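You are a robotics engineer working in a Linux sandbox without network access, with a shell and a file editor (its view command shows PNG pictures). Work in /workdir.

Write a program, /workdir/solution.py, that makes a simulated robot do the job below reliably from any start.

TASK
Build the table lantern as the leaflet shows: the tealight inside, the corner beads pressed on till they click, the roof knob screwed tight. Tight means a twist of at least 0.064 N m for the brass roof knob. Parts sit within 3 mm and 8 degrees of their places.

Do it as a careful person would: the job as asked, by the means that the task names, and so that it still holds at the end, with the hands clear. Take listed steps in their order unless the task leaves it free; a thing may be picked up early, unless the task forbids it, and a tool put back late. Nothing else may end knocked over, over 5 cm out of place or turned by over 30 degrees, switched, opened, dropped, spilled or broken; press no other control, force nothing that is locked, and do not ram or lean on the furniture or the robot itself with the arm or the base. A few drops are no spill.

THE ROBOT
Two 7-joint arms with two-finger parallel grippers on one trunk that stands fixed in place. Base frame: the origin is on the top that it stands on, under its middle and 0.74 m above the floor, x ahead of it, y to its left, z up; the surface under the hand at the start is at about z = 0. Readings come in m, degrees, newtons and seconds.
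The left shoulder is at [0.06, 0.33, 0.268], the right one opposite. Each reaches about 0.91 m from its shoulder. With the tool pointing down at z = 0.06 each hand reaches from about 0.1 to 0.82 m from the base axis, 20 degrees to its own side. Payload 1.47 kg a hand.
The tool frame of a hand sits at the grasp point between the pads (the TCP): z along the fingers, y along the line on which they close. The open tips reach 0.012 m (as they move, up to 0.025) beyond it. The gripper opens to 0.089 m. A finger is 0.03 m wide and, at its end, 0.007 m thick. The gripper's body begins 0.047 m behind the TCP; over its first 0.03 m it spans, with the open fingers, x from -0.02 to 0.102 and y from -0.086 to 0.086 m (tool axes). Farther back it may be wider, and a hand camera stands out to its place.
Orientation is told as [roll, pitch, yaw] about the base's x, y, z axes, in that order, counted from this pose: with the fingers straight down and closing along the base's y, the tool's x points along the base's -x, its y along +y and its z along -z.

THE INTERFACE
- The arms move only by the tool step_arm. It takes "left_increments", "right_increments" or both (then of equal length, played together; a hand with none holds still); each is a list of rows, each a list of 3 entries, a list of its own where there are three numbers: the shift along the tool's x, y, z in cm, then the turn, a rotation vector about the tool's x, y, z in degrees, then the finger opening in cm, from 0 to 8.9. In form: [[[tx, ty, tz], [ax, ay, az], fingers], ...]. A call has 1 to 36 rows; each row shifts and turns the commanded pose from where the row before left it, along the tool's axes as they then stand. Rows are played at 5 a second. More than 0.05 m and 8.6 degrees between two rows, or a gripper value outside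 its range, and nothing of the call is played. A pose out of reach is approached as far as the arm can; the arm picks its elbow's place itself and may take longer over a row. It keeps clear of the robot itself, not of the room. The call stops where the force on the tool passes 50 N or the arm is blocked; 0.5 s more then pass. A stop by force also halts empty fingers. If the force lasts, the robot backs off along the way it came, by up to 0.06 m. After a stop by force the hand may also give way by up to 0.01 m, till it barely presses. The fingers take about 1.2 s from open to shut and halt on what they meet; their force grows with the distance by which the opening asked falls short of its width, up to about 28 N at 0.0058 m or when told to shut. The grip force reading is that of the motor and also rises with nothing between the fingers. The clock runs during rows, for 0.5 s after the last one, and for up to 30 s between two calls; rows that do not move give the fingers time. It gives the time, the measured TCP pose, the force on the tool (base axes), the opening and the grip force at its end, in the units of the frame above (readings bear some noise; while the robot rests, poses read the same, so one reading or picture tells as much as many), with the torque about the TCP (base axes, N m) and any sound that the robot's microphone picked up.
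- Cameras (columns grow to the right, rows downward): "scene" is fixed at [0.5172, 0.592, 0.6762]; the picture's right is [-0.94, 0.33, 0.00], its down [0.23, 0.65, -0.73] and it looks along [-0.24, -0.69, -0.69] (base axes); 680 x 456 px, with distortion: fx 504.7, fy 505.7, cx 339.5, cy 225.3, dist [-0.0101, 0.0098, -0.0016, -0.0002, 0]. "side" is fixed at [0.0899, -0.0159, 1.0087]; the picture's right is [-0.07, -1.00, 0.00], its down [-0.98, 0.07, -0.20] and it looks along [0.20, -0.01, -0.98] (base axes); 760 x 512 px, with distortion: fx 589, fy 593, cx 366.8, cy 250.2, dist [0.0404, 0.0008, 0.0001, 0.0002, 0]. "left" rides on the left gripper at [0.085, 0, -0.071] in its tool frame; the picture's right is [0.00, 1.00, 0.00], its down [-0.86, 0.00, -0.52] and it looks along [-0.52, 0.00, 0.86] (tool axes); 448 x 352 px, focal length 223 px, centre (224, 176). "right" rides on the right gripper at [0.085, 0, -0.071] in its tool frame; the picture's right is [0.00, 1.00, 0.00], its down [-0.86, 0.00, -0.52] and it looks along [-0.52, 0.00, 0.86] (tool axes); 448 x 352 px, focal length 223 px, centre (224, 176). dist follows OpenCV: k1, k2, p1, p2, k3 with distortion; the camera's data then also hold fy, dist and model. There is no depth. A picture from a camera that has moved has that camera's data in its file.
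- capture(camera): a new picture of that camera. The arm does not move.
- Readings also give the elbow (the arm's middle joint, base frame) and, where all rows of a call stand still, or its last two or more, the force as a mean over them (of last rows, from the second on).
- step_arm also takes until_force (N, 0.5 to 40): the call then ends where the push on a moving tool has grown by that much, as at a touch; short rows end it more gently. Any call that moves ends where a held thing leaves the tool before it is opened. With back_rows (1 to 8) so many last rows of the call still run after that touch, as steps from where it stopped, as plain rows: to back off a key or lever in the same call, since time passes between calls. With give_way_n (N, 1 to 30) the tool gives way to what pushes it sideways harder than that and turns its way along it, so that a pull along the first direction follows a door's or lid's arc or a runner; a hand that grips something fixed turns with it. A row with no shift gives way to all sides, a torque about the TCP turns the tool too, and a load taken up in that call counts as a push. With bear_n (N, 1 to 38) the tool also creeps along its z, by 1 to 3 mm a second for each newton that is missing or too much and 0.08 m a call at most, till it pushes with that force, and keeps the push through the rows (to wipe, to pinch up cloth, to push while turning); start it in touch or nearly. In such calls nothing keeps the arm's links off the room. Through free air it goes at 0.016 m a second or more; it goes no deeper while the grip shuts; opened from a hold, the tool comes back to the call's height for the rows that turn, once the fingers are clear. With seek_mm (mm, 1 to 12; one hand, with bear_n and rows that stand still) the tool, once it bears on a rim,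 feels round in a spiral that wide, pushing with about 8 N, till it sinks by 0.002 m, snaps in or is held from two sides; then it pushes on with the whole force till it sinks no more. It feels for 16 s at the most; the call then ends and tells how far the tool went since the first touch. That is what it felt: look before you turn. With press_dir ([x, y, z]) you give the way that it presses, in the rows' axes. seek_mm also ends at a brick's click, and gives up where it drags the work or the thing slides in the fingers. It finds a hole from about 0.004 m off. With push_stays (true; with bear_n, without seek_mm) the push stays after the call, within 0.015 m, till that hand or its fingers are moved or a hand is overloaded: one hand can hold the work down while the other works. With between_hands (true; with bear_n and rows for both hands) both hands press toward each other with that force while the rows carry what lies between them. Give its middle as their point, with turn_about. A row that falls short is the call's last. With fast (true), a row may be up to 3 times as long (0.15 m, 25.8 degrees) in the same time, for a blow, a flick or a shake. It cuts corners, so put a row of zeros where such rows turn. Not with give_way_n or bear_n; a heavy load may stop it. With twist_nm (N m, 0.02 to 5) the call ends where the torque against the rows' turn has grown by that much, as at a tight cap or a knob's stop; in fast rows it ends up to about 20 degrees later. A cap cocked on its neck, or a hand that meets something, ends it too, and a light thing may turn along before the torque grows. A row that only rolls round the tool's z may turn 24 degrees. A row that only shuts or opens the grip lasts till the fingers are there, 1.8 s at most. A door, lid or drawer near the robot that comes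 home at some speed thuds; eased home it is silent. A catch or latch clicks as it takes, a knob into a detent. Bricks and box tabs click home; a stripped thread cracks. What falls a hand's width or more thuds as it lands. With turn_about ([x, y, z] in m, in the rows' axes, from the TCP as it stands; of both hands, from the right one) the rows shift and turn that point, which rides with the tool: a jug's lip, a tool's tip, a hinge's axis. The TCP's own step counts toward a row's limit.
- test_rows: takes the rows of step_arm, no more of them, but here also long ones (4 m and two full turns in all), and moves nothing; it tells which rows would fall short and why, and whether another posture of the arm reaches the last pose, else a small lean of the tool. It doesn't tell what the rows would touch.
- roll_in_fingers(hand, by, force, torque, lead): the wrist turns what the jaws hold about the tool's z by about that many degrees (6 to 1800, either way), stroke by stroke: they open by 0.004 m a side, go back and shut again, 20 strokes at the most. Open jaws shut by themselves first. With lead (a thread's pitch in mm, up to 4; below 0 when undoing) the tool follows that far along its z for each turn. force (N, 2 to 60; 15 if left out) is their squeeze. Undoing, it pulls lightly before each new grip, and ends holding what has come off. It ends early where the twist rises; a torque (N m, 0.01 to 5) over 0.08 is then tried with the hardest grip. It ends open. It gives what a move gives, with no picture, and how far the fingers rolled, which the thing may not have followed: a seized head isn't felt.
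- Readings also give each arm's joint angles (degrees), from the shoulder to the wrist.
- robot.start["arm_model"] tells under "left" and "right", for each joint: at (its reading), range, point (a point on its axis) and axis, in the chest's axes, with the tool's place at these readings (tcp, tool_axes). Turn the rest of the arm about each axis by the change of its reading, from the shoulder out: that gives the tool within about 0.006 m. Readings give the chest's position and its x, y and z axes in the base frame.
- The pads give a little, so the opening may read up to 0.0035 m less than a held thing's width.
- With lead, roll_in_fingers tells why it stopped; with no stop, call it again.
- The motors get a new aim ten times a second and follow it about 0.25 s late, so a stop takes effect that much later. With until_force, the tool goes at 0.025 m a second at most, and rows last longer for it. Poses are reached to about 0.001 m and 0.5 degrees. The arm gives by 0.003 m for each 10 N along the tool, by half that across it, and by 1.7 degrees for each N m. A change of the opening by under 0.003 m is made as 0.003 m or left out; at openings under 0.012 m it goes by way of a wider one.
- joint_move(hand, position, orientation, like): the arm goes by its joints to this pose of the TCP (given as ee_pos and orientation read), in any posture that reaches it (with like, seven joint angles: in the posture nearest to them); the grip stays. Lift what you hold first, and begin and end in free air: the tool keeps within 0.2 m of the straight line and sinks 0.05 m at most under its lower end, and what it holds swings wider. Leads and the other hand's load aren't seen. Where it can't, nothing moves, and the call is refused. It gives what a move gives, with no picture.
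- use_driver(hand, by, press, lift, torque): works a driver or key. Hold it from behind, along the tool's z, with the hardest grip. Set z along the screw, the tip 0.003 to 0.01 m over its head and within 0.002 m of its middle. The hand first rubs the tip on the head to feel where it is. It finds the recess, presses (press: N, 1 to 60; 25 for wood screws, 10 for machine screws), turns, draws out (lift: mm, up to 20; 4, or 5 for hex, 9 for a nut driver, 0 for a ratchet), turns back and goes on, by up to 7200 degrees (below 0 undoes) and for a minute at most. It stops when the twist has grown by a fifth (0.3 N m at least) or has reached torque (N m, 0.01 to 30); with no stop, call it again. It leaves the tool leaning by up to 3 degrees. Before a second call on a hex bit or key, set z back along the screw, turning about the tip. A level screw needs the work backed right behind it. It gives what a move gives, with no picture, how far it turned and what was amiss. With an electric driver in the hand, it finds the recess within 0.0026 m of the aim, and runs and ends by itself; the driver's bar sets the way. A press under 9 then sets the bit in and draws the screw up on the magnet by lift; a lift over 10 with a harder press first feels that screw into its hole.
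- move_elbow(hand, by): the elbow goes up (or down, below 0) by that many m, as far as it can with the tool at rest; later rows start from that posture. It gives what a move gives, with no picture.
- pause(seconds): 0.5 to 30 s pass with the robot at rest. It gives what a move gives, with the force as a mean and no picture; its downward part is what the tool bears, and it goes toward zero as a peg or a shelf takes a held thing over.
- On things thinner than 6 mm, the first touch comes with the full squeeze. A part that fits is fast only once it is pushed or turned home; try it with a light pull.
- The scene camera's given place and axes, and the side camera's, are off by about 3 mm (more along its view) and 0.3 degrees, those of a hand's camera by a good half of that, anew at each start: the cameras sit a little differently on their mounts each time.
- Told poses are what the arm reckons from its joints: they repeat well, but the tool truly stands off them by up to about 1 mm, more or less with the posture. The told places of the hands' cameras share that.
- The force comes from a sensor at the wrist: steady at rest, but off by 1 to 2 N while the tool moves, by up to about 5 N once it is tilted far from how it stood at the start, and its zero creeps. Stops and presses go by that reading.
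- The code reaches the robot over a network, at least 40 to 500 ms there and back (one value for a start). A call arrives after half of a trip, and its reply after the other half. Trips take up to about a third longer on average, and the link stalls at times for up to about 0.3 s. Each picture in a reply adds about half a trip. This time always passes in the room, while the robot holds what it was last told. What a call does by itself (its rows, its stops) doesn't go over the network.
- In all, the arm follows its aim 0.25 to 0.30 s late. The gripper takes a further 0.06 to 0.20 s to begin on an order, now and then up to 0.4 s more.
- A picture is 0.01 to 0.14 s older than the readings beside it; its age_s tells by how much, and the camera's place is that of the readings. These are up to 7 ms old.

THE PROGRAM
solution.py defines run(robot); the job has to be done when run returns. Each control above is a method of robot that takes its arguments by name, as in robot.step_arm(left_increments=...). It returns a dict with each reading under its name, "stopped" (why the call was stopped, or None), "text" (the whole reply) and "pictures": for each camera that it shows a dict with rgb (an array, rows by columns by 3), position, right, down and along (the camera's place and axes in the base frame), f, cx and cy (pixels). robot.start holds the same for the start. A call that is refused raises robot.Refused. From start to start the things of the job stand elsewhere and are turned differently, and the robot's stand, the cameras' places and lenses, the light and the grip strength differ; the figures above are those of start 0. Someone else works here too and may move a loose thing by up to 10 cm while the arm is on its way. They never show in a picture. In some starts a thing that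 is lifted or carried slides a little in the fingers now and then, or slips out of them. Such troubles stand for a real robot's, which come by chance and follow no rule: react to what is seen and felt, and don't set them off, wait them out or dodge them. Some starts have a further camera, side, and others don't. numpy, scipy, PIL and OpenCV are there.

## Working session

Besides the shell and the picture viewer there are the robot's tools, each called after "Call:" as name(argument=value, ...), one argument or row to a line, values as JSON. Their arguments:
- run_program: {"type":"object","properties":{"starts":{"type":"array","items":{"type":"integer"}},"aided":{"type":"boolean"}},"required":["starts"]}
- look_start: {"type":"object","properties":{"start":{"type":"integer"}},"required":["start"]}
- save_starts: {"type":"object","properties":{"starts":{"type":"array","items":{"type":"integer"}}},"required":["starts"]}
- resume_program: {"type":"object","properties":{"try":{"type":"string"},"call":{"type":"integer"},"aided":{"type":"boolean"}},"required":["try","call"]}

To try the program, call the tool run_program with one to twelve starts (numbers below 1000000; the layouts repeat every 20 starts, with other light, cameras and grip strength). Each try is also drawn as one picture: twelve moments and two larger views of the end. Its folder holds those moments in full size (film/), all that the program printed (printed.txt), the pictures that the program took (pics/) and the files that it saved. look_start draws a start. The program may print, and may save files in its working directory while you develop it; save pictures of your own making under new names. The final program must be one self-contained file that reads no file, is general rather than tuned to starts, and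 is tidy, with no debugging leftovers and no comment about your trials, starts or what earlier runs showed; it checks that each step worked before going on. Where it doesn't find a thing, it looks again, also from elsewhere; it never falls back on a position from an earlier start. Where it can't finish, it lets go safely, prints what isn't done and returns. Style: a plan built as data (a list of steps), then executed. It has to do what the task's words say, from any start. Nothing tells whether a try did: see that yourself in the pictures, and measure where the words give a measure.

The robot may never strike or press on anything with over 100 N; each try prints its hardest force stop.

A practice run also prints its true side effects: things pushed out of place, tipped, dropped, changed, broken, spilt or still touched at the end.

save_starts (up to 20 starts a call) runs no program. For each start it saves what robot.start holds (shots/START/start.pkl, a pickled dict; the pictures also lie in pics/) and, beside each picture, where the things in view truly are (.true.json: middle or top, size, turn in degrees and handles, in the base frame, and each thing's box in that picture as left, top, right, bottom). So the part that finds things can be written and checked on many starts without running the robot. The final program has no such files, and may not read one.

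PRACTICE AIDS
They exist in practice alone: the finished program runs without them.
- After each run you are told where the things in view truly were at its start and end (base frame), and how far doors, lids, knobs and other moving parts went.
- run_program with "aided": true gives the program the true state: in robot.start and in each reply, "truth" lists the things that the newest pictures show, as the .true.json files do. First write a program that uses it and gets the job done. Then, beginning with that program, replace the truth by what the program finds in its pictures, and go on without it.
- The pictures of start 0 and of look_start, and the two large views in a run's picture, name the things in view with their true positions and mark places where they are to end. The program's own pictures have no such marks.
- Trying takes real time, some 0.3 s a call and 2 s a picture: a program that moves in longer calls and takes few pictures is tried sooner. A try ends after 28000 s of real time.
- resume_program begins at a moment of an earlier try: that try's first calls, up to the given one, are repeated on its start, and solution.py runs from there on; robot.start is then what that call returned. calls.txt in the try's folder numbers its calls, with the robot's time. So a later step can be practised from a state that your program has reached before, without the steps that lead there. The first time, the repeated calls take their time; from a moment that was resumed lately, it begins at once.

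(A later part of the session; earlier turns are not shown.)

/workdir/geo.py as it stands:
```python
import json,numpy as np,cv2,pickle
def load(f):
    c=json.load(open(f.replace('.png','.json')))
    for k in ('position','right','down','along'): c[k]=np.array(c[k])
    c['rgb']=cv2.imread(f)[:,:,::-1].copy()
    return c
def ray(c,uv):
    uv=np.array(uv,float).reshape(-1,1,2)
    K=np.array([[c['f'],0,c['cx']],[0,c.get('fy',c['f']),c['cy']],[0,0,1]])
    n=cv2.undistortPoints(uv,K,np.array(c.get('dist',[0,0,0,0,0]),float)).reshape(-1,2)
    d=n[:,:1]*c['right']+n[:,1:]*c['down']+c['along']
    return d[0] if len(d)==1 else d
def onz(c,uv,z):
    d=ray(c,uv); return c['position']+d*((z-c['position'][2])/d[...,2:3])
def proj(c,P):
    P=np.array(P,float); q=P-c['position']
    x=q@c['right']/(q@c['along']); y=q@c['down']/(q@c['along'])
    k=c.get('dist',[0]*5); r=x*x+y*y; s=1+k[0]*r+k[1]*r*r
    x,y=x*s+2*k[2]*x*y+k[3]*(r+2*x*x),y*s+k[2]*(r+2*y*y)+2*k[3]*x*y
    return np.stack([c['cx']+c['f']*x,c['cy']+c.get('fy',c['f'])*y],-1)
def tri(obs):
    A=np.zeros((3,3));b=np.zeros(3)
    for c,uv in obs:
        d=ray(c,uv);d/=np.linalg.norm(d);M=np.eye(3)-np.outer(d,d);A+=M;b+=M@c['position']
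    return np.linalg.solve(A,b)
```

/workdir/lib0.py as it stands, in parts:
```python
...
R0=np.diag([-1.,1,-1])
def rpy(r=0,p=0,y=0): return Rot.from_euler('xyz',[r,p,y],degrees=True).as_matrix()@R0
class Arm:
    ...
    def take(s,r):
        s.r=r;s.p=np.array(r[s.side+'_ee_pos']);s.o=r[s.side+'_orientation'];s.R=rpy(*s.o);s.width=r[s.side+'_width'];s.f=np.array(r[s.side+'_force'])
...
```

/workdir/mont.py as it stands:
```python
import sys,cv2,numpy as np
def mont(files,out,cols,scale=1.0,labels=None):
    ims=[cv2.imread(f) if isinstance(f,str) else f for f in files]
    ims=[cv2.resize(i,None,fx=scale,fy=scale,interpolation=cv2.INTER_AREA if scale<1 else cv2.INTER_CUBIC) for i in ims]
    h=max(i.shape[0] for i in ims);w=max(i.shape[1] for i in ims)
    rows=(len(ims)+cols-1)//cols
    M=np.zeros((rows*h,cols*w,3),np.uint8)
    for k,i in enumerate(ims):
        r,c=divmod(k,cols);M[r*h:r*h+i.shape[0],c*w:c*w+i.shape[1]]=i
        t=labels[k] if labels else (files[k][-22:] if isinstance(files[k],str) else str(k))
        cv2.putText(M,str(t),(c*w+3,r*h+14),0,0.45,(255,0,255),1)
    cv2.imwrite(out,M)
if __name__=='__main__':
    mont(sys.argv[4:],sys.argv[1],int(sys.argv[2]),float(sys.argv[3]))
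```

View /workdir/v/a.png

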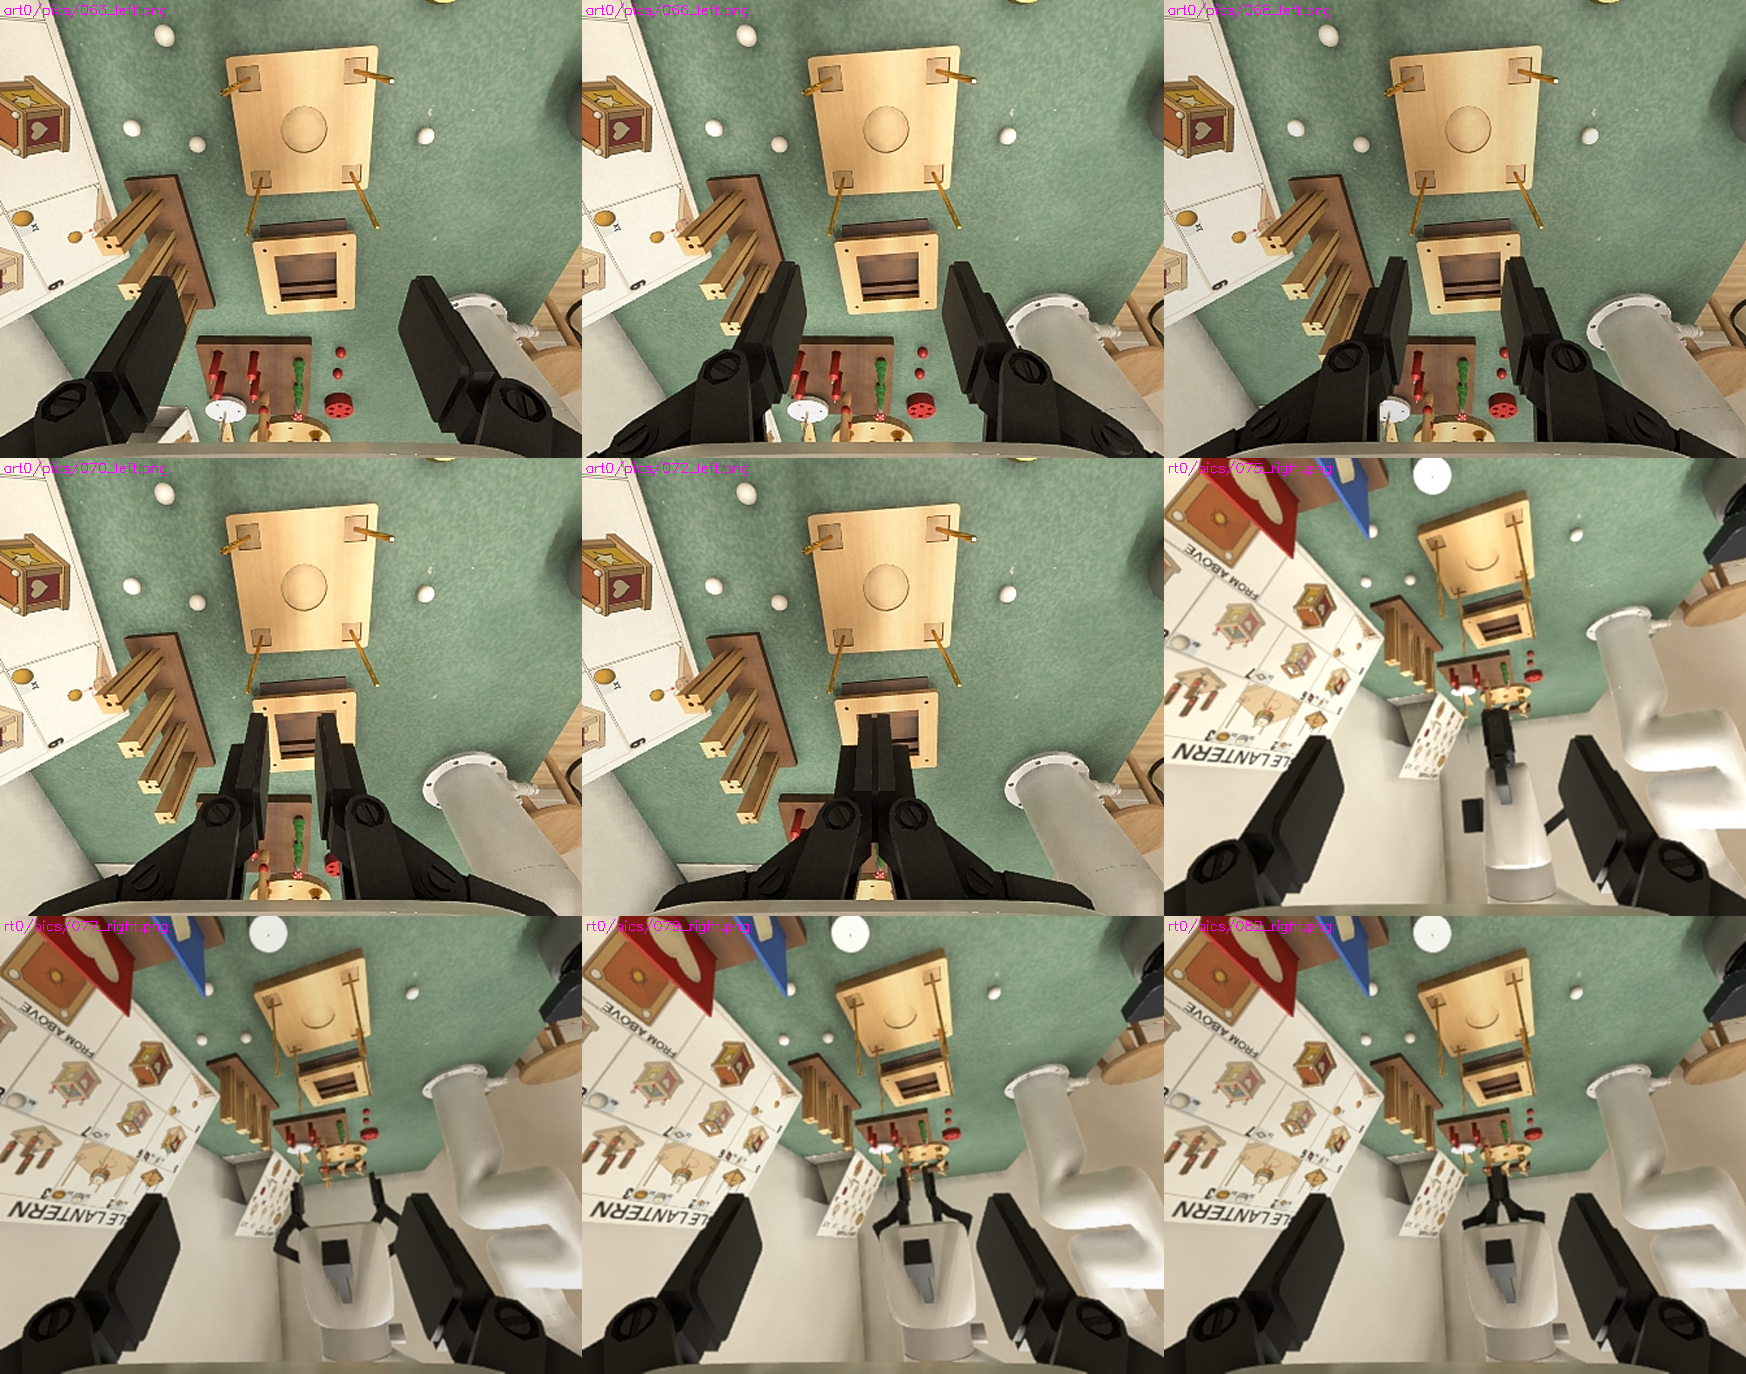

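Call:
run_program(
  starts=[0],
)

```text
start 0: the program ran to its end; ended at 50 s after 53 calls; force stops 0; side effects: none; picture: runs/006_start0/film.png
truly, at the start (base frame, m): lantern base middle [0.319, 0.032, 0.066], turned -86.0 degrees; brass tealight dish middle [0.204, -0.095, 0.007], turned -164.0 degrees; tealight middle [0.352, -0.096, 0.009], turned 9.0 degrees; grooved post middle [0.478, 0.272, 0.062], turned 95.0 degrees; grooved post middle [0.483, 0.219, 0.062], turned -175.0 degrees; grooved post middle [0.487, 0.165, 0.062], turned 95.0 degrees; grooved post middle [0.492, 0.111, 0.062], turned -175.0 degrees; red window panel middle [0.494, -0.157, 0.052], turned -90.0 degrees; yellow window panel middle [0.414, -0.273, 0.052], turned -90.0 degrees; green window panel middle [0.494, -0.273, 0.052], turned -90.0 degrees; blue window panel middle [0.414, -0.157, 0.052], turned -90.0 degrees; square frame middle [0.31, 0.222, 0.019], turned -84.0 degrees; copper roof middle [0.226, -0.233, 0.029], turned 30.0 degrees; white corner bead middle [0.499, 0.033, 0.008], turned 75.0 degrees; white corner bead middle [0.447, -0.049, 0.008], turned -39.0 degrees; white corner bead middle [0.189, 0.039, 0.008], turned 111.0 degrees
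truly, at the end (base frame, m): lantern base middle [0.319, 0.032, 0.066], turned -86.0 degrees; brass tealight dish middle [0.204, -0.095, 0.007], turned -164.0 degrees; tealight middle [0.352, -0.096, 0.009], turned 9.0 degrees; grooved post middle [0.478, 0.272, 0.062], turned 95.0 degrees; grooved post middle [0.483, 0.219, 0.062], turned -175.0 degrees; grooved post middle [0.487, 0.165, 0.062], turned 95.0 degrees; grooved post middle [0.492, 0.111, 0.062], turned -175.0 degrees; red window panel middle [0.494, -0.157, 0.052], turned -90.0 degrees; yellow window panel middle [0.414, -0.273, 0.052], turned -90.0 degrees; green window panel middle [0.494, -0.273, 0.052], turned -90.0 degrees; blue window panel middle [0.414, -0.157, 0.052], turned -90.0 degrees; square frame middle [0.31, 0.222, 0.019], turned -84.0 degrees; copper roof middle [0.226, -0.233, 0.029], turned 30.0 degrees; white corner bead middle [0.499, 0.033, 0.008], turned 75.0 degrees; white corner bead middle [0.447, -0.049, 0.008], turned -39.0 degrees; white corner bead middle [0.189, 0.039, 0.008], turned 111.0 degrees
5, 0.34] -> [-0.3  0.5 -9. ] [0.3303 0.1503 0.3405] [-0.1, 0.0, 89.9] 0.9 [-0.4  0.1  0.8] None
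   [0.33, 0.15, 0.337] -> [-0.2 -0.1 -3.3] [0.3301 0.1502 0.3372] [-0.1, 0.0, 89.9] 0.8 [-0.8  0.3  0.5] None
   [0.33, 0.15, 0.334] -> [ 0.   0.  -3.4] [0.3301 0.1502 0.3338] [-0.1, 0.0, 89.9] 0.8 [-0.6  0.1  0.7] None
   [0.33, 0.15, 0.331] -> [ 0.1 -0.3 -3. ] [0.3302 0.1499 0.3308] [-0.1, 0.0, 89.9] 0.9 [-0.8  0.1  0.8] None
   ([[0, 0, 0], [0, 0, 0]], 1, {}) -> [0. 0. 0.] [0.3302 0.1499 0.3308] [-0.1, 0.0, 89.9] 0.8 [-0.7  0.1  0.8] None
   ([[0, 0, 0.06], [0, 0, 0]], 1, {}) -> [0. 0. 0.] [0.3302 0.1499 0.3308] [-0.1, 0.0, 89.9] 0.8 [-0.6  0.1  0.8] None
   ([[0, 0, 0.06], [0, 0, 0]], 1, {}) -> [-0.1  0.1 -1. ] [0.3301 0.15   0.3298] [-0.1, 0.0, 89.9] 0.8 [-0.4  0.   0.7] None
   ([[0, 0, 0.06], [0, 0, 0]], 1, {}) -> [0.  0.  0.1] [0.3301 0.15   0.3299] [-0.1, 0.0, 89.9] 0.8 [-0.4 -0.1  0.8] None
   ([[0, 0, 0.06], [0, 0, 0]], 1, {}) -> [ 0.1  0.1 -1.2] [0.3302 0.1501 0.3287] [-0.1, 0.0, 89.9] 0.9 [-0.4 -0.1  0.5] None
   ([[0, 0, 0.06], [0, 0, 0]], 1, {}) -> [ 0.   0.2 -1.2] [0.3302 0.1503 0.3275] [-0.1, 0.0, 89.9] 0.8 [-0.2  0.2  0.6] None
   ([[0, 0, 0.06], [0, 0, 0]], 1, {}) -> [0.  0.  0.1] [0.3302 0.1503 0.3276] [-0.1, 0.0, 89.9] 0.8 [-0.1  0.2  0.5] None
   ([[0, 0, 0.1], [0, 0, 0]], 2, {}) -> [0. 0. 0.] [0.3302 0.1503 0.3276] [-0.1, 0.0, 89.9] 1.0 [-0.3 -0.3  0.7] None
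   ([[0, 0, 0.1], [0, 0, 0]], 2, {}) -> [-0.1  0.   0. ] [0.3301 0.1503 0.3276] [-0.1, 0.0, 89.9] 1.0 [-0.3 -0.3  0.5] None
   ([[0, 0, 0.1], [0, 0, 0]], 2, {}) -> [ 0.   0.  -0.1] [0.3301 0.1503 0.3275] [-0.1, 0.0, 89.9] 1.0 [-0.3 -0.4  0.7] None
   ([[0, 0, 0.1], [0, 0, 0]], 2, {}) -> [ 0.1 -0.1 -0.1] [0.3302 0.1502 0.3274] [-0.1, 0.0, 89.9] 1.1 [-0.6 -0.2  0.7] None
   ([[0, 0, 0.1], [0, 0, 0]], 2, {}) -> [ 0.2 -0.1 -0.2] [0.3304 0.1501 0.3272] [-0.1, 0.0, 89.9] 1.0 [-0.5 -0.1  0.7] None
   ([[0, 0, 0.1], [0, 0, 0]], 2, {}) -> [ 0.   0.  -0.1] [0.3304 0.1501 0.3271] [-0.1, 0.0, 89.9] 1.0 [-0.3 -0.2  0.3] None
   ([[0, 0, 0], [0, 0, 1]], 2, {}) -> [-0.1 -0.1  0. ] [0.3303 0.15   0.3271] [-0.1, 0.0, 89.9] 1.0 [-0.4 -0.1 -0.2] None
   ([[0, 0, 0], [0, 0, 1]], 2, {}) -> [ 0.   0.  -0.1] [0.3303 0.15   0.327 ] [-0.1, 0.0, 90.0] 1.1 [-0.4  0.1  0.1] None
   ([[0, 0, 0], [0, 0, 1]], 2, {}) -> [0. 0. 0.] [0.3303 0.15   0.327 ] [-0.1, 0.0, 89.8] 1.0 [-0.4  0.   0.4] None
   ([[0, 0, 0], [0, 0, 1]], 2, {}) -> [ 0.1 -0.2  0. ] [0.3304 0.1498 0.327 ] [-0.1, 0.0, 89.8] 1.0 [-0.5  0.1  0.4] None
```

```bash
cd /workdir; cut -c1-400 runs/006_start0/printed.txt | head -30
```

```text
   ([[0, 0, 0], [0, 0, 0]], 1, {'bear_n': 1}) -> [ 0.3  0.1 -0.2] [0.3303 0.1501 0.3991] [-0.1, 0.0, 89.9] 0.8 [-0.2 -0.3  0.3] None
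['t: 6.5', "left joints allow a turn about the tool's z of: [200.0, -310.0]"]
   ([[0, 0, 0], [0, 0, 0]], 1, {}) -> [0. 0. 0.] [0.3303 0.1501 0.3991] [-0.1, 0.0, 89.9] 0.8 [ 0.  -0.4  0.5] None
   ([[0, 0, -1], [0, 0, 0]], 1, {}) -> [-0.1 -0.4 10. ] [0.3302 0.1497 0.4091] [-0.1, 0.0, 89.9] 0.8 [-0.4  0.   0.5] None
[0.3292 0.1501 0.4004] [-0.1, 0.0, 89.9]
   ([[0, 0, 0], [0, 0, 0]], 1, {'bear_n': 1}) -> [ 0.   0.1 -0.3] [0.3292 0.1502 0.4001] [-0.1, 0.0, 89.9] 0.9 [-0.5  0.   0.4] None
   ([[0, 0, 0], [0, 0, 0]], 1, {}) -> [0.1 0.  0.1] [0.3293 0.1502 0.4002] [-0.1, 0.0, 89.9] 0.8 [-0.6  0.1  0.4] None
   ([[0, 0, -1], [0, 0, 0]], 1, {}) -> [ 0.  -0.1  9.4] [0.3293 0.1501 0.4096] [-0.1, 0.0, 89.9] 0.8 [0.1 0.1 0.2] None
[0.3307 0.1497 0.4   ] [0.4, -0.2, 90.4]
   ([[0, 0, 0], [0, 0, 0]], 1, {'bear_n': 1}) -> [-0.1 -0.2  0.3] [0.3306 0.1495 0.4003] [0.3, -0.1, 90.4] 0.8 [-0.7  0.1  0.4] None
   ([[0, 0, 0], [0, 0, 0]], 1, {}) -> [0.  0.1 0. ] [0.3306 0.1496 0.4003] [0.3, -0.1, 90.4] 0.8 [-0.6  0.1  0.4] None
   ([[0, 0, -1], [0, 0, 0]], 1, {}) -> [-0.3  0.1  9.9] [0.3303 0.1497 0.4102] [0.3, -0.1, 90.4] 0.8 [-0.7 -0.4  0.5] None
[0.3299 0.1512 0.3998] [-0.1, 0.0, 89.9]
   ([[0, 0, 0], [0, 0, 0]], 3, {'bear_n': 3}) -> [-0.6 -1.3 -2. ] [0.3293 0.1499 0.3978] [-0.1, 0.0, 89.9] 1.2 [-0.5 -0.1  0.6] None
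[0.331  0.151  0.3997] [-0.1, 0.0, 89.9]
   ([[0, 0, 0.02], [0, 0, 0]], 1, {'give_way_n': 5}) -> [ 0.  -0.2  0. ] [0.331  0.1508 0.3997] [-0.1, 0.0, 89.9] 0.8 [-0.8 -0.3  0.4] None
   ([[0, 0, 0.02], [0, 0, 0]], 1, {'give_way_n': 5}) -> [0. 0. 0.] [0.331  0.1508 0.3997] [-0.1, 0.0, 89.9] 0.8 [-0.8 -0.3  0.5] None
   ([[0, 0, 0.02], [0, 0, 0]], 1, {'give_way_n': 5}) -> [-0.4 -0.3 -1. ] [0.3306 0.1505 0.3987] [-0.1, 0.0, 89.9] 0.8 [-0.7 -0.1  0.5] None
   ([[0, 0, 0.02], [0, 0, 0]], 1, {'give_way_n': 5}) -> [-0.1  0.   0. ] [0.3305 0.1505 0.3987] [-0.1, 0.0, 89.9] 0.9 [-0.6  0.   0.5] None
   ([[0, 0, 0.5], [0, 0, 0]], 1, {'give_way_n': 5}) -> [ 0.2  0.2 -4.5] [0.3307 0.1507 0.3942] [-0.1, 0.0, 89.9] 0.8 [-0.6  0.   0.6] None
   ([[0, 0, 0.5], [0, 0, 0]], 1, {'give_way_n': 5}) -> [ 0.1 -0.1 -5.5] [0.3308 0.1506 0.3887] [-0.1, 0.0, 89.9] 0.8 [-0.1 -0.1  0.4] None
   ([[0, 0, 0.5], [0, 0, 0]], 1, {'give_way_n': 5}) -> [ 0.  -0.2 -4.9] [0.3308 0.1504 0.3838] [-0.1, 0.0, 89.9] 0.8 [-0.8 -0.2  0.6] None
   ([[0, 0, 0.5], [0, 0, 0]], 1, {'give_way_n': 5}) -> [ 0.3 -0.1 -5.1] [0.3311 0.1503 0.3787] [-0.1, 0.0, 89.9] 0.8 [-0.4 -0.2  0.5] None
   [0.33, 0.15, 0.35] -> [ -1.5  -0.6 -28.3] [0.3296 0.1497 0.3504] [-0.1, 0.0, 89.9] 1.0 [-0.6  0.   0.3] None
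   [0.3302, 0.15, 0.35] -> [ 0.  -0.1  0.1] [0.3296 0.1496 0.3505] [-0.1, 0.0, 89.9] 0.8 [-0.6  0.1  0.3] None
   [0.3304, 0.15, 0.35] -> [ 1.3  0.5 -1.1] [0.3309 0.1501 0.3494] [-0.1, 0.0, 89.9] 0.9 [-0.6 -0.3  0.6] None
   [0.3306, 0.15, 0.35] -> [-0.2  0.   0.1] [0.3307 0.1501 0.3495] [-0.1, 0.0, 89.9] 0.8 [-0.5 -0.2  0.5] None
   [0.33080000000000004, 0.15, 0.35] -> [0.2 0.1 0. ] [0.3309 0.1502 0.3495] [-0.1, 0.0, 89.9] 0.8 [-0.2 -0.3  0.4] None
   [0.331, 0.15, 0.35] -> [-0.1 -0.2  0. ] [0.3308 0.15   0.3495] [-0.1, 0.0, 89.9] 0.9 [-0.3 -0.3  0.4] None
   [0.3312, 0.15, 0.35] -> [0. 0. 0.] [0.3308 0.15   0.3495] [-0.1, 0.0, 89.9] 0.8 [-0.2 -0.5  0.3] None
```

```bash
cd /workdir; cat > e5.py <<'E'
import pickle
def run(robot):
    L=Arm(robot,'left');rng=np.random.default_rng(0)
    P,R=L.p.copy(),L.R.copy();log=[]
    def cmd(p,Q,still=2):
        nonlocal P,R
        L.p,L.R=P,R
        rows=L.rows([(p,Q)])+[[[0,0,0],[0,0,0],8.9]]*still
        r=robot.step_arm(left_increments=rows);L.take(r);P,R=np.array(p),Q
        log.append((P,R,L.p,L.o,r['left_joint angles']))
    c=np.array([0.33,0.15,0.3]);Q=rpy(0,0,60)
    cmd(c,Q)
    for i in range(150): cmd(c+rng.uniform(-.002,.002,3),Q)
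    for i in range(80): cmd(c,rpy(*(rng.uniform(-1,1,3)+[0,0,60])))
    c=np.array([0.45,-0.05,0.28]);Q=rpy(0,0,130);cmd(c,Q)
    for i in range(100): cmd(c+rng.uniform(-.002,.002,3),Q)
    pickle.dump(log,open('log.pkl','wb'))
E
cat lib0.py e5.py > solution.py
```

```text
(no output)
```

Call:
run_program(
  starts=[0],
)

```text
start 0: the program ran to its end; ended at 408 s after 332 calls; force stops 0; side effects: none; picture: runs/007_start0/film.png
truly, at the start (base frame, m): lantern base middle [0.319, 0.032, 0.066], turned -86.0 degrees; brass tealight dish middle [0.204, -0.095, 0.007], turned -164.0 degrees; tealight middle [0.352, -0.096, 0.009], turned 9.0 degrees; grooved post middle [0.478, 0.272, 0.062], turned 95.0 degrees; grooved post middle [0.483, 0.219, 0.062], turned -175.0 degrees; grooved post middle [0.487, 0.165, 0.062], turned 95.0 degrees; grooved post middle [0.492, 0.111, 0.062], turned -175.0 degrees; red window panel middle [0.494, -0.157, 0.052], turned -90.0 degrees; yellow window panel middle [0.414, -0.273, 0.052], turned -90.0 degrees; green window panel middle [0.494, -0.273, 0.052], turned -90.0 degrees; blue window panel middle [0.414, -0.157, 0.052], turned -90.0 degrees; square frame middle [0.31, 0.222, 0.019], turned -84.0 degrees; copper roof middle [0.226, -0.233, 0.029], turned 30.0 degrees; white corner bead middle [0.499, 0.033, 0.008], turned 75.0 degrees; white corner bead middle [0.447, -0.049, 0.008], turned -39.0 degrees; white corner bead middle [0.189, 0.039, 0.008], turned 111.0 degrees
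truly, at the end (base frame, m): lantern base middle [0.319, 0.032, 0.066], turned -86.0 degrees; brass tealight dish middle [0.204, -0.095, 0.007], turned -164.0 degrees; tealight middle [0.352, -0.096, 0.009], turned 9.0 degrees; grooved post middle [0.478, 0.272, 0.062], turned 95.0 degrees; grooved post middle [0.483, 0.219, 0.062], turned -175.0 degrees; grooved post middle [0.487, 0.165, 0.062], turned 95.0 degrees; grooved post middle [0.492, 0.111, 0.062], turned -175.0 degrees; red window panel middle [0.494, -0.157, 0.052], turned -90.0 degrees; yellow window panel middle [0.414, -0.273, 0.052], turned -90.0 degrees; green window panel middle [0.494, -0.273, 0.052], turned -90.0 degrees; blue window panel middle [0.414, -0.157, 0.052], turned -90.0 degrees; square frame middle [0.31, 0.222, 0.019], turned -84.0 degrees; copper roof middle [0.226, -0.233, 0.029], turned 30.0 degrees; white corner bead middle [0.499, 0.033, 0.008], turned 75.0 degrees; white corner bead middle [0.447, -0.049, 0.008], turned -39.0 degrees; white corner bead middle [0.189, 0.039, 0.008], turned 111.0 degrees
```

```bash
cd /workdir; ls runs/007_start0; python3 - <<'E'
import pickle,numpy as np,cv2,glob
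from scipy.spatial.transform import Rotation as Rot
from lib0 import *
log=pickle.load(open(glob.glob('runs/007_start0/**/log.pkl',recursive=True)[0],'rb'))
im=np.full((800,1200,3),255,np.uint8)
for row,seg in enumerate((log[1:151],log[232:])):
    C=np.array([l[0] for l in seg])*1000;M=np.array([l[2] for l in seg])*1000
    print('err mean',(M-C).mean(0),'sd',(M-C).std(0),'max',abs(M-C).max(0), 'ori',np.array([l[3] for l in seg]).mean(0),np.array([l[3] for l in seg]).std(0))
    m=M-C.mean(0)
    for k,(a,b) in enumerate(((0,1),(0,2),(1,2))):
        for q in m: cv2.circle(im,(int(200+400*k+q[a]*65),int(200+400*row-q[b]*65)),2,(0,0,0),-1)
cv2.imwrite('v/a.png',im)
o=np.array([l[3] for l in log[151:231]]);c=np.array([Rot.from_matrix(l[1]@R0).as_euler('xyz',degrees=True) for l in log[151:231]])
print((o-c).mean(0),(o-c).std(0))
for k in range(3): print(np.unique(o[:,k],return_counts=True))
print(np.array([l[2] for l in log[151:231]]).std(0)*1000)
E
```

```text
calls.txt
film
film.png
log.pkl
pics
printed.txt
solution.py
err mean [-0.09023453 -0.55501438  0.43754673] sd [0.31007265 0.40301427 0.30581676] max [0.80820933 1.45582353 1.24841801] ori [ 0.  -0.1 59.8] [0.00000000e+00 2.49800181e-16 4.97379915e-14]
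err mean [-0.48680227 -0.72876915  0.42474307] sd [0.33685171 0.37088671 0.30345936] max [1.2008985  1.61632316 1.02125239] ori [1.38000e-01 1.60000e-02 1.29989e+02] [0.06749815 0.04841487 0.03973663]
[ 0.01099207 -0.00193234 -0.0153894 ] [0.13525591 0.16304181 0.1438671 ]
(array([-1. , -0.9, -0.8, -0.7, -0.6, -0.5, -0.4, -0.3, -0.2, -0.1,  0. ,
        0.1,  0.2,  0.3,  0.4,  0.5,  0.6,  0.7,  0.8,  0.9,  1.1]), array([2, 2, 2, 6, 6, 5, 5, 7, 2, 7, 3, 1, 5, 5, 5, 4, 2, 3, 3, 4, 1]))
(array([-1. , -0.9, -0.8, -0.7, -0.6, -0.5, -0.4, -0.3, -0.2, -0.1,  0. ,
        0.1,  0.2,  0.3,  0.4,  0.5,  0.6,  0.7,  0.8,  0.9]), array([1, 1, 3, 4, 5, 2, 6, 4, 5, 4, 3, 4, 4, 7, 5, 4, 4, 4, 6, 4]))
(array([58.9, 59. , 59.2, 59.3, 59.4, 59.5, 59.6, 59.7, 59.8, 59.9, 60. ,
       60.1, 60.2, 60.3, 60.4, 60.5, 60.6, 60.7, 60.8, 60.9, 61. ]), array([1, 1, 6, 6, 4, 7, 2, 7, 4, 4, 6, 4, 7, 4, 3, 6, 2, 1, 3, 1, 1]))
[0.17027551 0.18044649 0.20975805]
```

View /workdir/v/a.png

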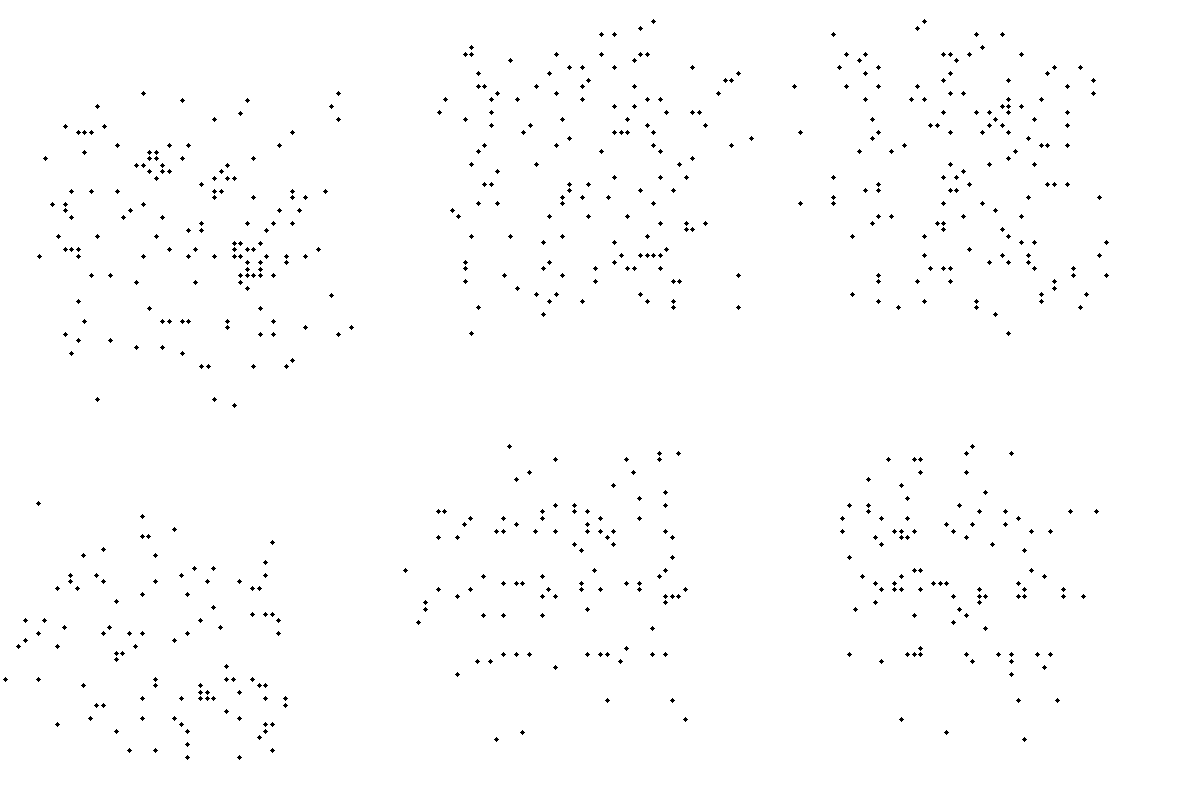

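```bash
cd /workdir
cat > vis.py <<'E'
import numpy as np, cv2
from scipy.spatial.transform import Rotation as Rot
from geo import load
def rotv(v): return cv2.Rodrigues(np.asarray(v,float))[0]
def rz(d):
    c,s=np.cos(np.radians(d)),np.sin(np.radians(d));return np.array([[c,-s,0],[s,c,0],[0,0,1]])
class View:
    def __init__(s,c):
        s.img=c['rgb'].astype(np.float32);s.f=c['f'];s.c=np.array([c['cx'],c['cy']])
        u,_,vt=np.linalg.svd(np.array([c['right'],c['down'],c['along']]));s.R0=u@vt;s.t0=np.array(c['position'])*1000
        s.mount(np.zeros(6))
    def mount(s,m):
        s.t=s.t0+s.R0.T@m[:3];s.R=rotv(np.radians(m[3:6])).T@s.R0
    def proj(s,P):
        q=(P-s.t)@s.R.T;return s.c+s.f*q[...,:2]/q[...,2:]
    def onz(s,uv,z):
        uv=np.asarray(uv,float);d=np.concatenate([(uv-s.c)/s.f,np.ones(uv.shape[:-1]+(1,))],-1)@s.R
        return s.t+d*((z-s.t[2])/d[...,2:])
def seg(a,b,out,n):
    a,b=np.array(a,float),np.array(b,float);t=(np.arange(n)[:,None]+.5)/n
    return np.stack([a+t*(b-a),np.tile((b-a)/np.linalg.norm(b-a),(n,1)),np.tile(out,(n,1))],1)
def circ(c,r,n,sign=1):
    a=np.arange(n)*2*np.pi/n;o=np.stack([np.cos(a),np.sin(a),0*a],1)
    return np.stack([np.array(c)+r*o,np.stack([-o[:,1],o[:,0],0*a],1),sign*o],1)
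def four(E): return np.concatenate([E@rz(90*k).T for k in range(4)])
def place(E,p,R):
    E=E@R.T;E[:,0]+=p;return E
def search(v,E,reach,w,signed=True):
    u=v.proj(E[:,0]);t=v.proj(E[:,0]+.1*E[:,1])-u;t/=np.linalg.norm(t,axis=1)[:,None]+1e-12
    n=np.stack([-t[:,1],t[:,0]],1);n*=np.sign(((v.proj(E[:,0]+.1*E[:,2])-u)*n).sum(1))[:,None]
    s=np.arange(-reach-1,reach+1.01,.25)
    g=u[:,None,None]+s[None,:,None,None]*n[:,None,None]+np.array([-.8,0,.8])[None,None,:,None]*t[:,None,None]
    g=g.reshape(len(u),-1,2).astype(np.float32)
    I=cv2.remap(v.img,g[...,0],g[...,1],cv2.INTER_CUBIC,borderMode=cv2.BORDER_REPLICATE).reshape(len(u),len(s),3,3).mean(2)
    D=I[:,:-6]-I[:,6:];s=s[3:-3]
    G=D@np.array(w,float) if signed else np.linalg.norm(D,axis=2)
    k=np.argmax(G[:,1:-1]*np.exp(-.25*(s[1:-1]/reach)**2),1)+1;i=np.arange(len(u))
    a,b,c=G[i,k-1],G[i,k],G[i,k+1];den=a-2*b+c
    off=s[k]+.25*np.clip(.5*(a-c)/np.where(den<-1e-6,den,-1e9),-1,1)
    ok=(b>10)&(den<0)&(k>1)&(k<len(s)-2)&(u>3).all(1)&(u<np.array(v.img.shape[1::-1])-4).all(1)
    return u+off[:,None]*n,n,ok
def fit(x,sig,obs,reaches=(4,3,2,1.5,1.5),show=None):
    """obs(x)->list of (view,E,w); sets mounts itself"""
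    x=np.array(x,float);x0=x.copy();sig=np.array(sig,float)
    for reach in reaches:
        F=[search(v,E,reach,*w) for v,E,w in obs(x)]
        def res(x): return np.concatenate([((v.proj(E[:,0])-q)*n).sum(1)[ok] for (v,E,w),(q,n,ok) in zip(obs(x),F)])
        for it in range(3):
            r=res(x);J=np.stack([(res(x+1e-3*e)-r)/1e-3 for e in np.eye(len(x))],1)
            W=1/(1+(r/(reach*.25))**2)**1.5/.5**2
            H=J.T@(J*W[:,None])+np.diag(1/sig**2);x=x-np.linalg.solve(H,J.T@(W*r)+(x-x0)/sig**2)
    r=res(x);print('n',len(r),'mad',np.median(abs(r)).round(3))
    if show is not None:
        ims={}
        for (v,E,w),(q,n,ok) in zip(obs(x),F):
            im=ims.setdefault(id(v),cv2.resize(v.img[:,:,::-1].astype(np.uint8),None,fx=4,fy=4,interpolation=cv2.INTER_CUBIC))
            for a,b,o in zip(v.proj(E[:,0]),q,ok): cv2.circle(im,tuple(np.round((a+.5)*4-.5).astype(int).tolist()),1,(255,0,0) if o and np.linalg.norm(a-b)<.5 else (0,0,255),-1)
        show+=list(ims.values())
    return x,np.sqrt(np.diag(np.linalg.inv(H)))
E
cat > m1.py <<'E'
from vis import *
np.set_printoptions(precision=2,suppress=True,linewidth=160)
d='runs/004_start0/pics/'
V={n:View(load(d+n+'_left.png')) for n in '004 006 009 011 014 016 019 021 024 026 029 031 034'.split()}
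RED=((1,0,0),);ANY=(0,False)
names='mx my mz rx ry rz cx cy f  bx by byaw bh bw rod rodr sq rr  fx fy fyaw fh fw fi fc fr  px py pyaw ph pw pr gw gd z0'.split()
x0=dict(zip(names,[0]*6+[-.5,-.5,223.2, 319,32,4,16,69,50,2,10.5,23, 310,222,6,23,64,35,50,2.6, 487,165,5,112,10,2.4,1.9,6,0]))
sg=dict(zip(names,[1.7]*3+[.17]*3+[.01,.01,.01]+[3]*26));sg['z0']=.01;sg['fh']=.5;sg['ph']=.5
def rods(v,c,r,z0,z1):
    out=[]
    for p in c:
        a=p[:2]-v.t[:2];a/=np.linalg.norm(a);n=np.array([-a[1],a[0],0])
        for s in(1,-1): out.append(seg(p+s*r*n+[0,0,z0],p+s*r*n+[0,0,z1],s*n,20))
    return np.concatenate(out)
def obs(x):
    g=dict(zip(names,x));o=[]
    for v in V.values(): v.mount(x[:6]);v.c=np.array([224+g['cx'],176+g['cy']]);v.f=g['f']
    b=np.array([g['bx'],g['by'],0]);R=rz(g['byaw']);h,w,c,s=g['bh'],g['bw'],g['rod'],g['sq']
    out=place(four(seg([w,-62,h],[w,62,h],[1,0,0],40)),b,R)
    sq=four(seg([s,-8,h],[s,8,h],[-1,0,0],6));sq[:,0]+=[c,c,0];sq=place(four(sq),b,R)
    ci=place(circ([0,0,h],g['rr'],40,-1),b,R)
    for n in '004 006 009 011 014'.split():
        v=V[n];o+=[(v,out,RED),(v,sq,RED),(v,ci,RED),(v,rods(v,[b+R@rz(90*k)@[c,c,0] for k in range(4)],g['rodr'],30,125),((0,0,-1),))]
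    b=np.array([g['fx'],g['fy'],0]);R=rz(g['fyaw']);h,w,i,c=g['fh'],g['fw'],g['fi'],g['fc']
    E=place(four(np.concatenate([seg([w,-58,h],[w,58,h],[1,0,0],40),seg([i,-32,h],[i,32,h],[-1,0,0],24),circ([c,c,h],g['fr'],12,-1)])),b,R)
    for n in '016 019 021 024'.split(): o.append((V[n],E,RED))
    b=np.array([g['px'],g['py'],0]);R=rz(g['pyaw']);h,w,gw,gd=g['ph'],g['pw'],g['gw'],g['gd']
    E=[seg([w,-9,h],[w,9,h],[1,0,0],12),seg([-9,-w,h],[9,-w,h],[0,-1,0],12),circ([0,0,h],g['pr'],16,-1)]
    G=np.concatenate([seg([-9,w,h],[-3,w,h],[0,1,0],5),seg([3,w,h],[9,w,h],[0,1,0],5),seg([gw,7,h],[gw,9,h],[-1,0,0],3),seg([-gw,7,h],[-gw,9,h],[1,0,0],3),seg([-1,gd,h],[1,gd,h],[0,1,0],3)])
    E=place(np.concatenate(E+[G,G@rz(90).T]),b,R)
    for n in '026 029 031'.split(): o.append((V[n],E,RED))
    return o
sh=[];x,s=fit([x0[n] for n in names],[sg[n] for n in names],obs,(5,4,3,2,1.5,1.5,1.5),sh)
print(' '.join(f'{n}={a:.2f}({b:.2f})' for n,a,b in zip(names,x,s)))
from mont import mont
mont([sh[0][380:1100,560:1240],sh[5][300:1020,440:1340],sh[9][500:900,700:1100]],'v/a.png',3,.8)
E
python3 m1.py
```

```text
n 3665 mad 0.148
mx=-0.47(0.06) my=1.43(0.09) mz=-2.75(0.17) rx=-0.06(0.03) ry=0.01(0.02) rz=-0.05(0.03) cx=-0.50(0.01) cy=-0.50(0.01) f=223.20(0.01) bx=318.72(0.02) by=31.65(0.02) byaw=4.11(0.03) bh=16.64(0.22) bw=69.30(0.07) rod=50.32(0.05) rodr=1.85(0.02) sq=10.85(0.04) rr=23.53(0.06) fx=309.93(0.02) fy=222.27(0.02) fyaw=5.97(0.04) fh=22.69(0.12) fw=64.45(0.08) fi=40.20(0.06) fc=50.29(0.07) fr=2.47(0.03) px=487.38(0.04) py=164.68(0.05) pyaw=4.93(0.27) ph=111.77(0.14) pw=10.18(0.04) pr=2.34(0.05) gw=1.87(0.06) gd=6.21(0.09) z0=0.00(0.01)
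```

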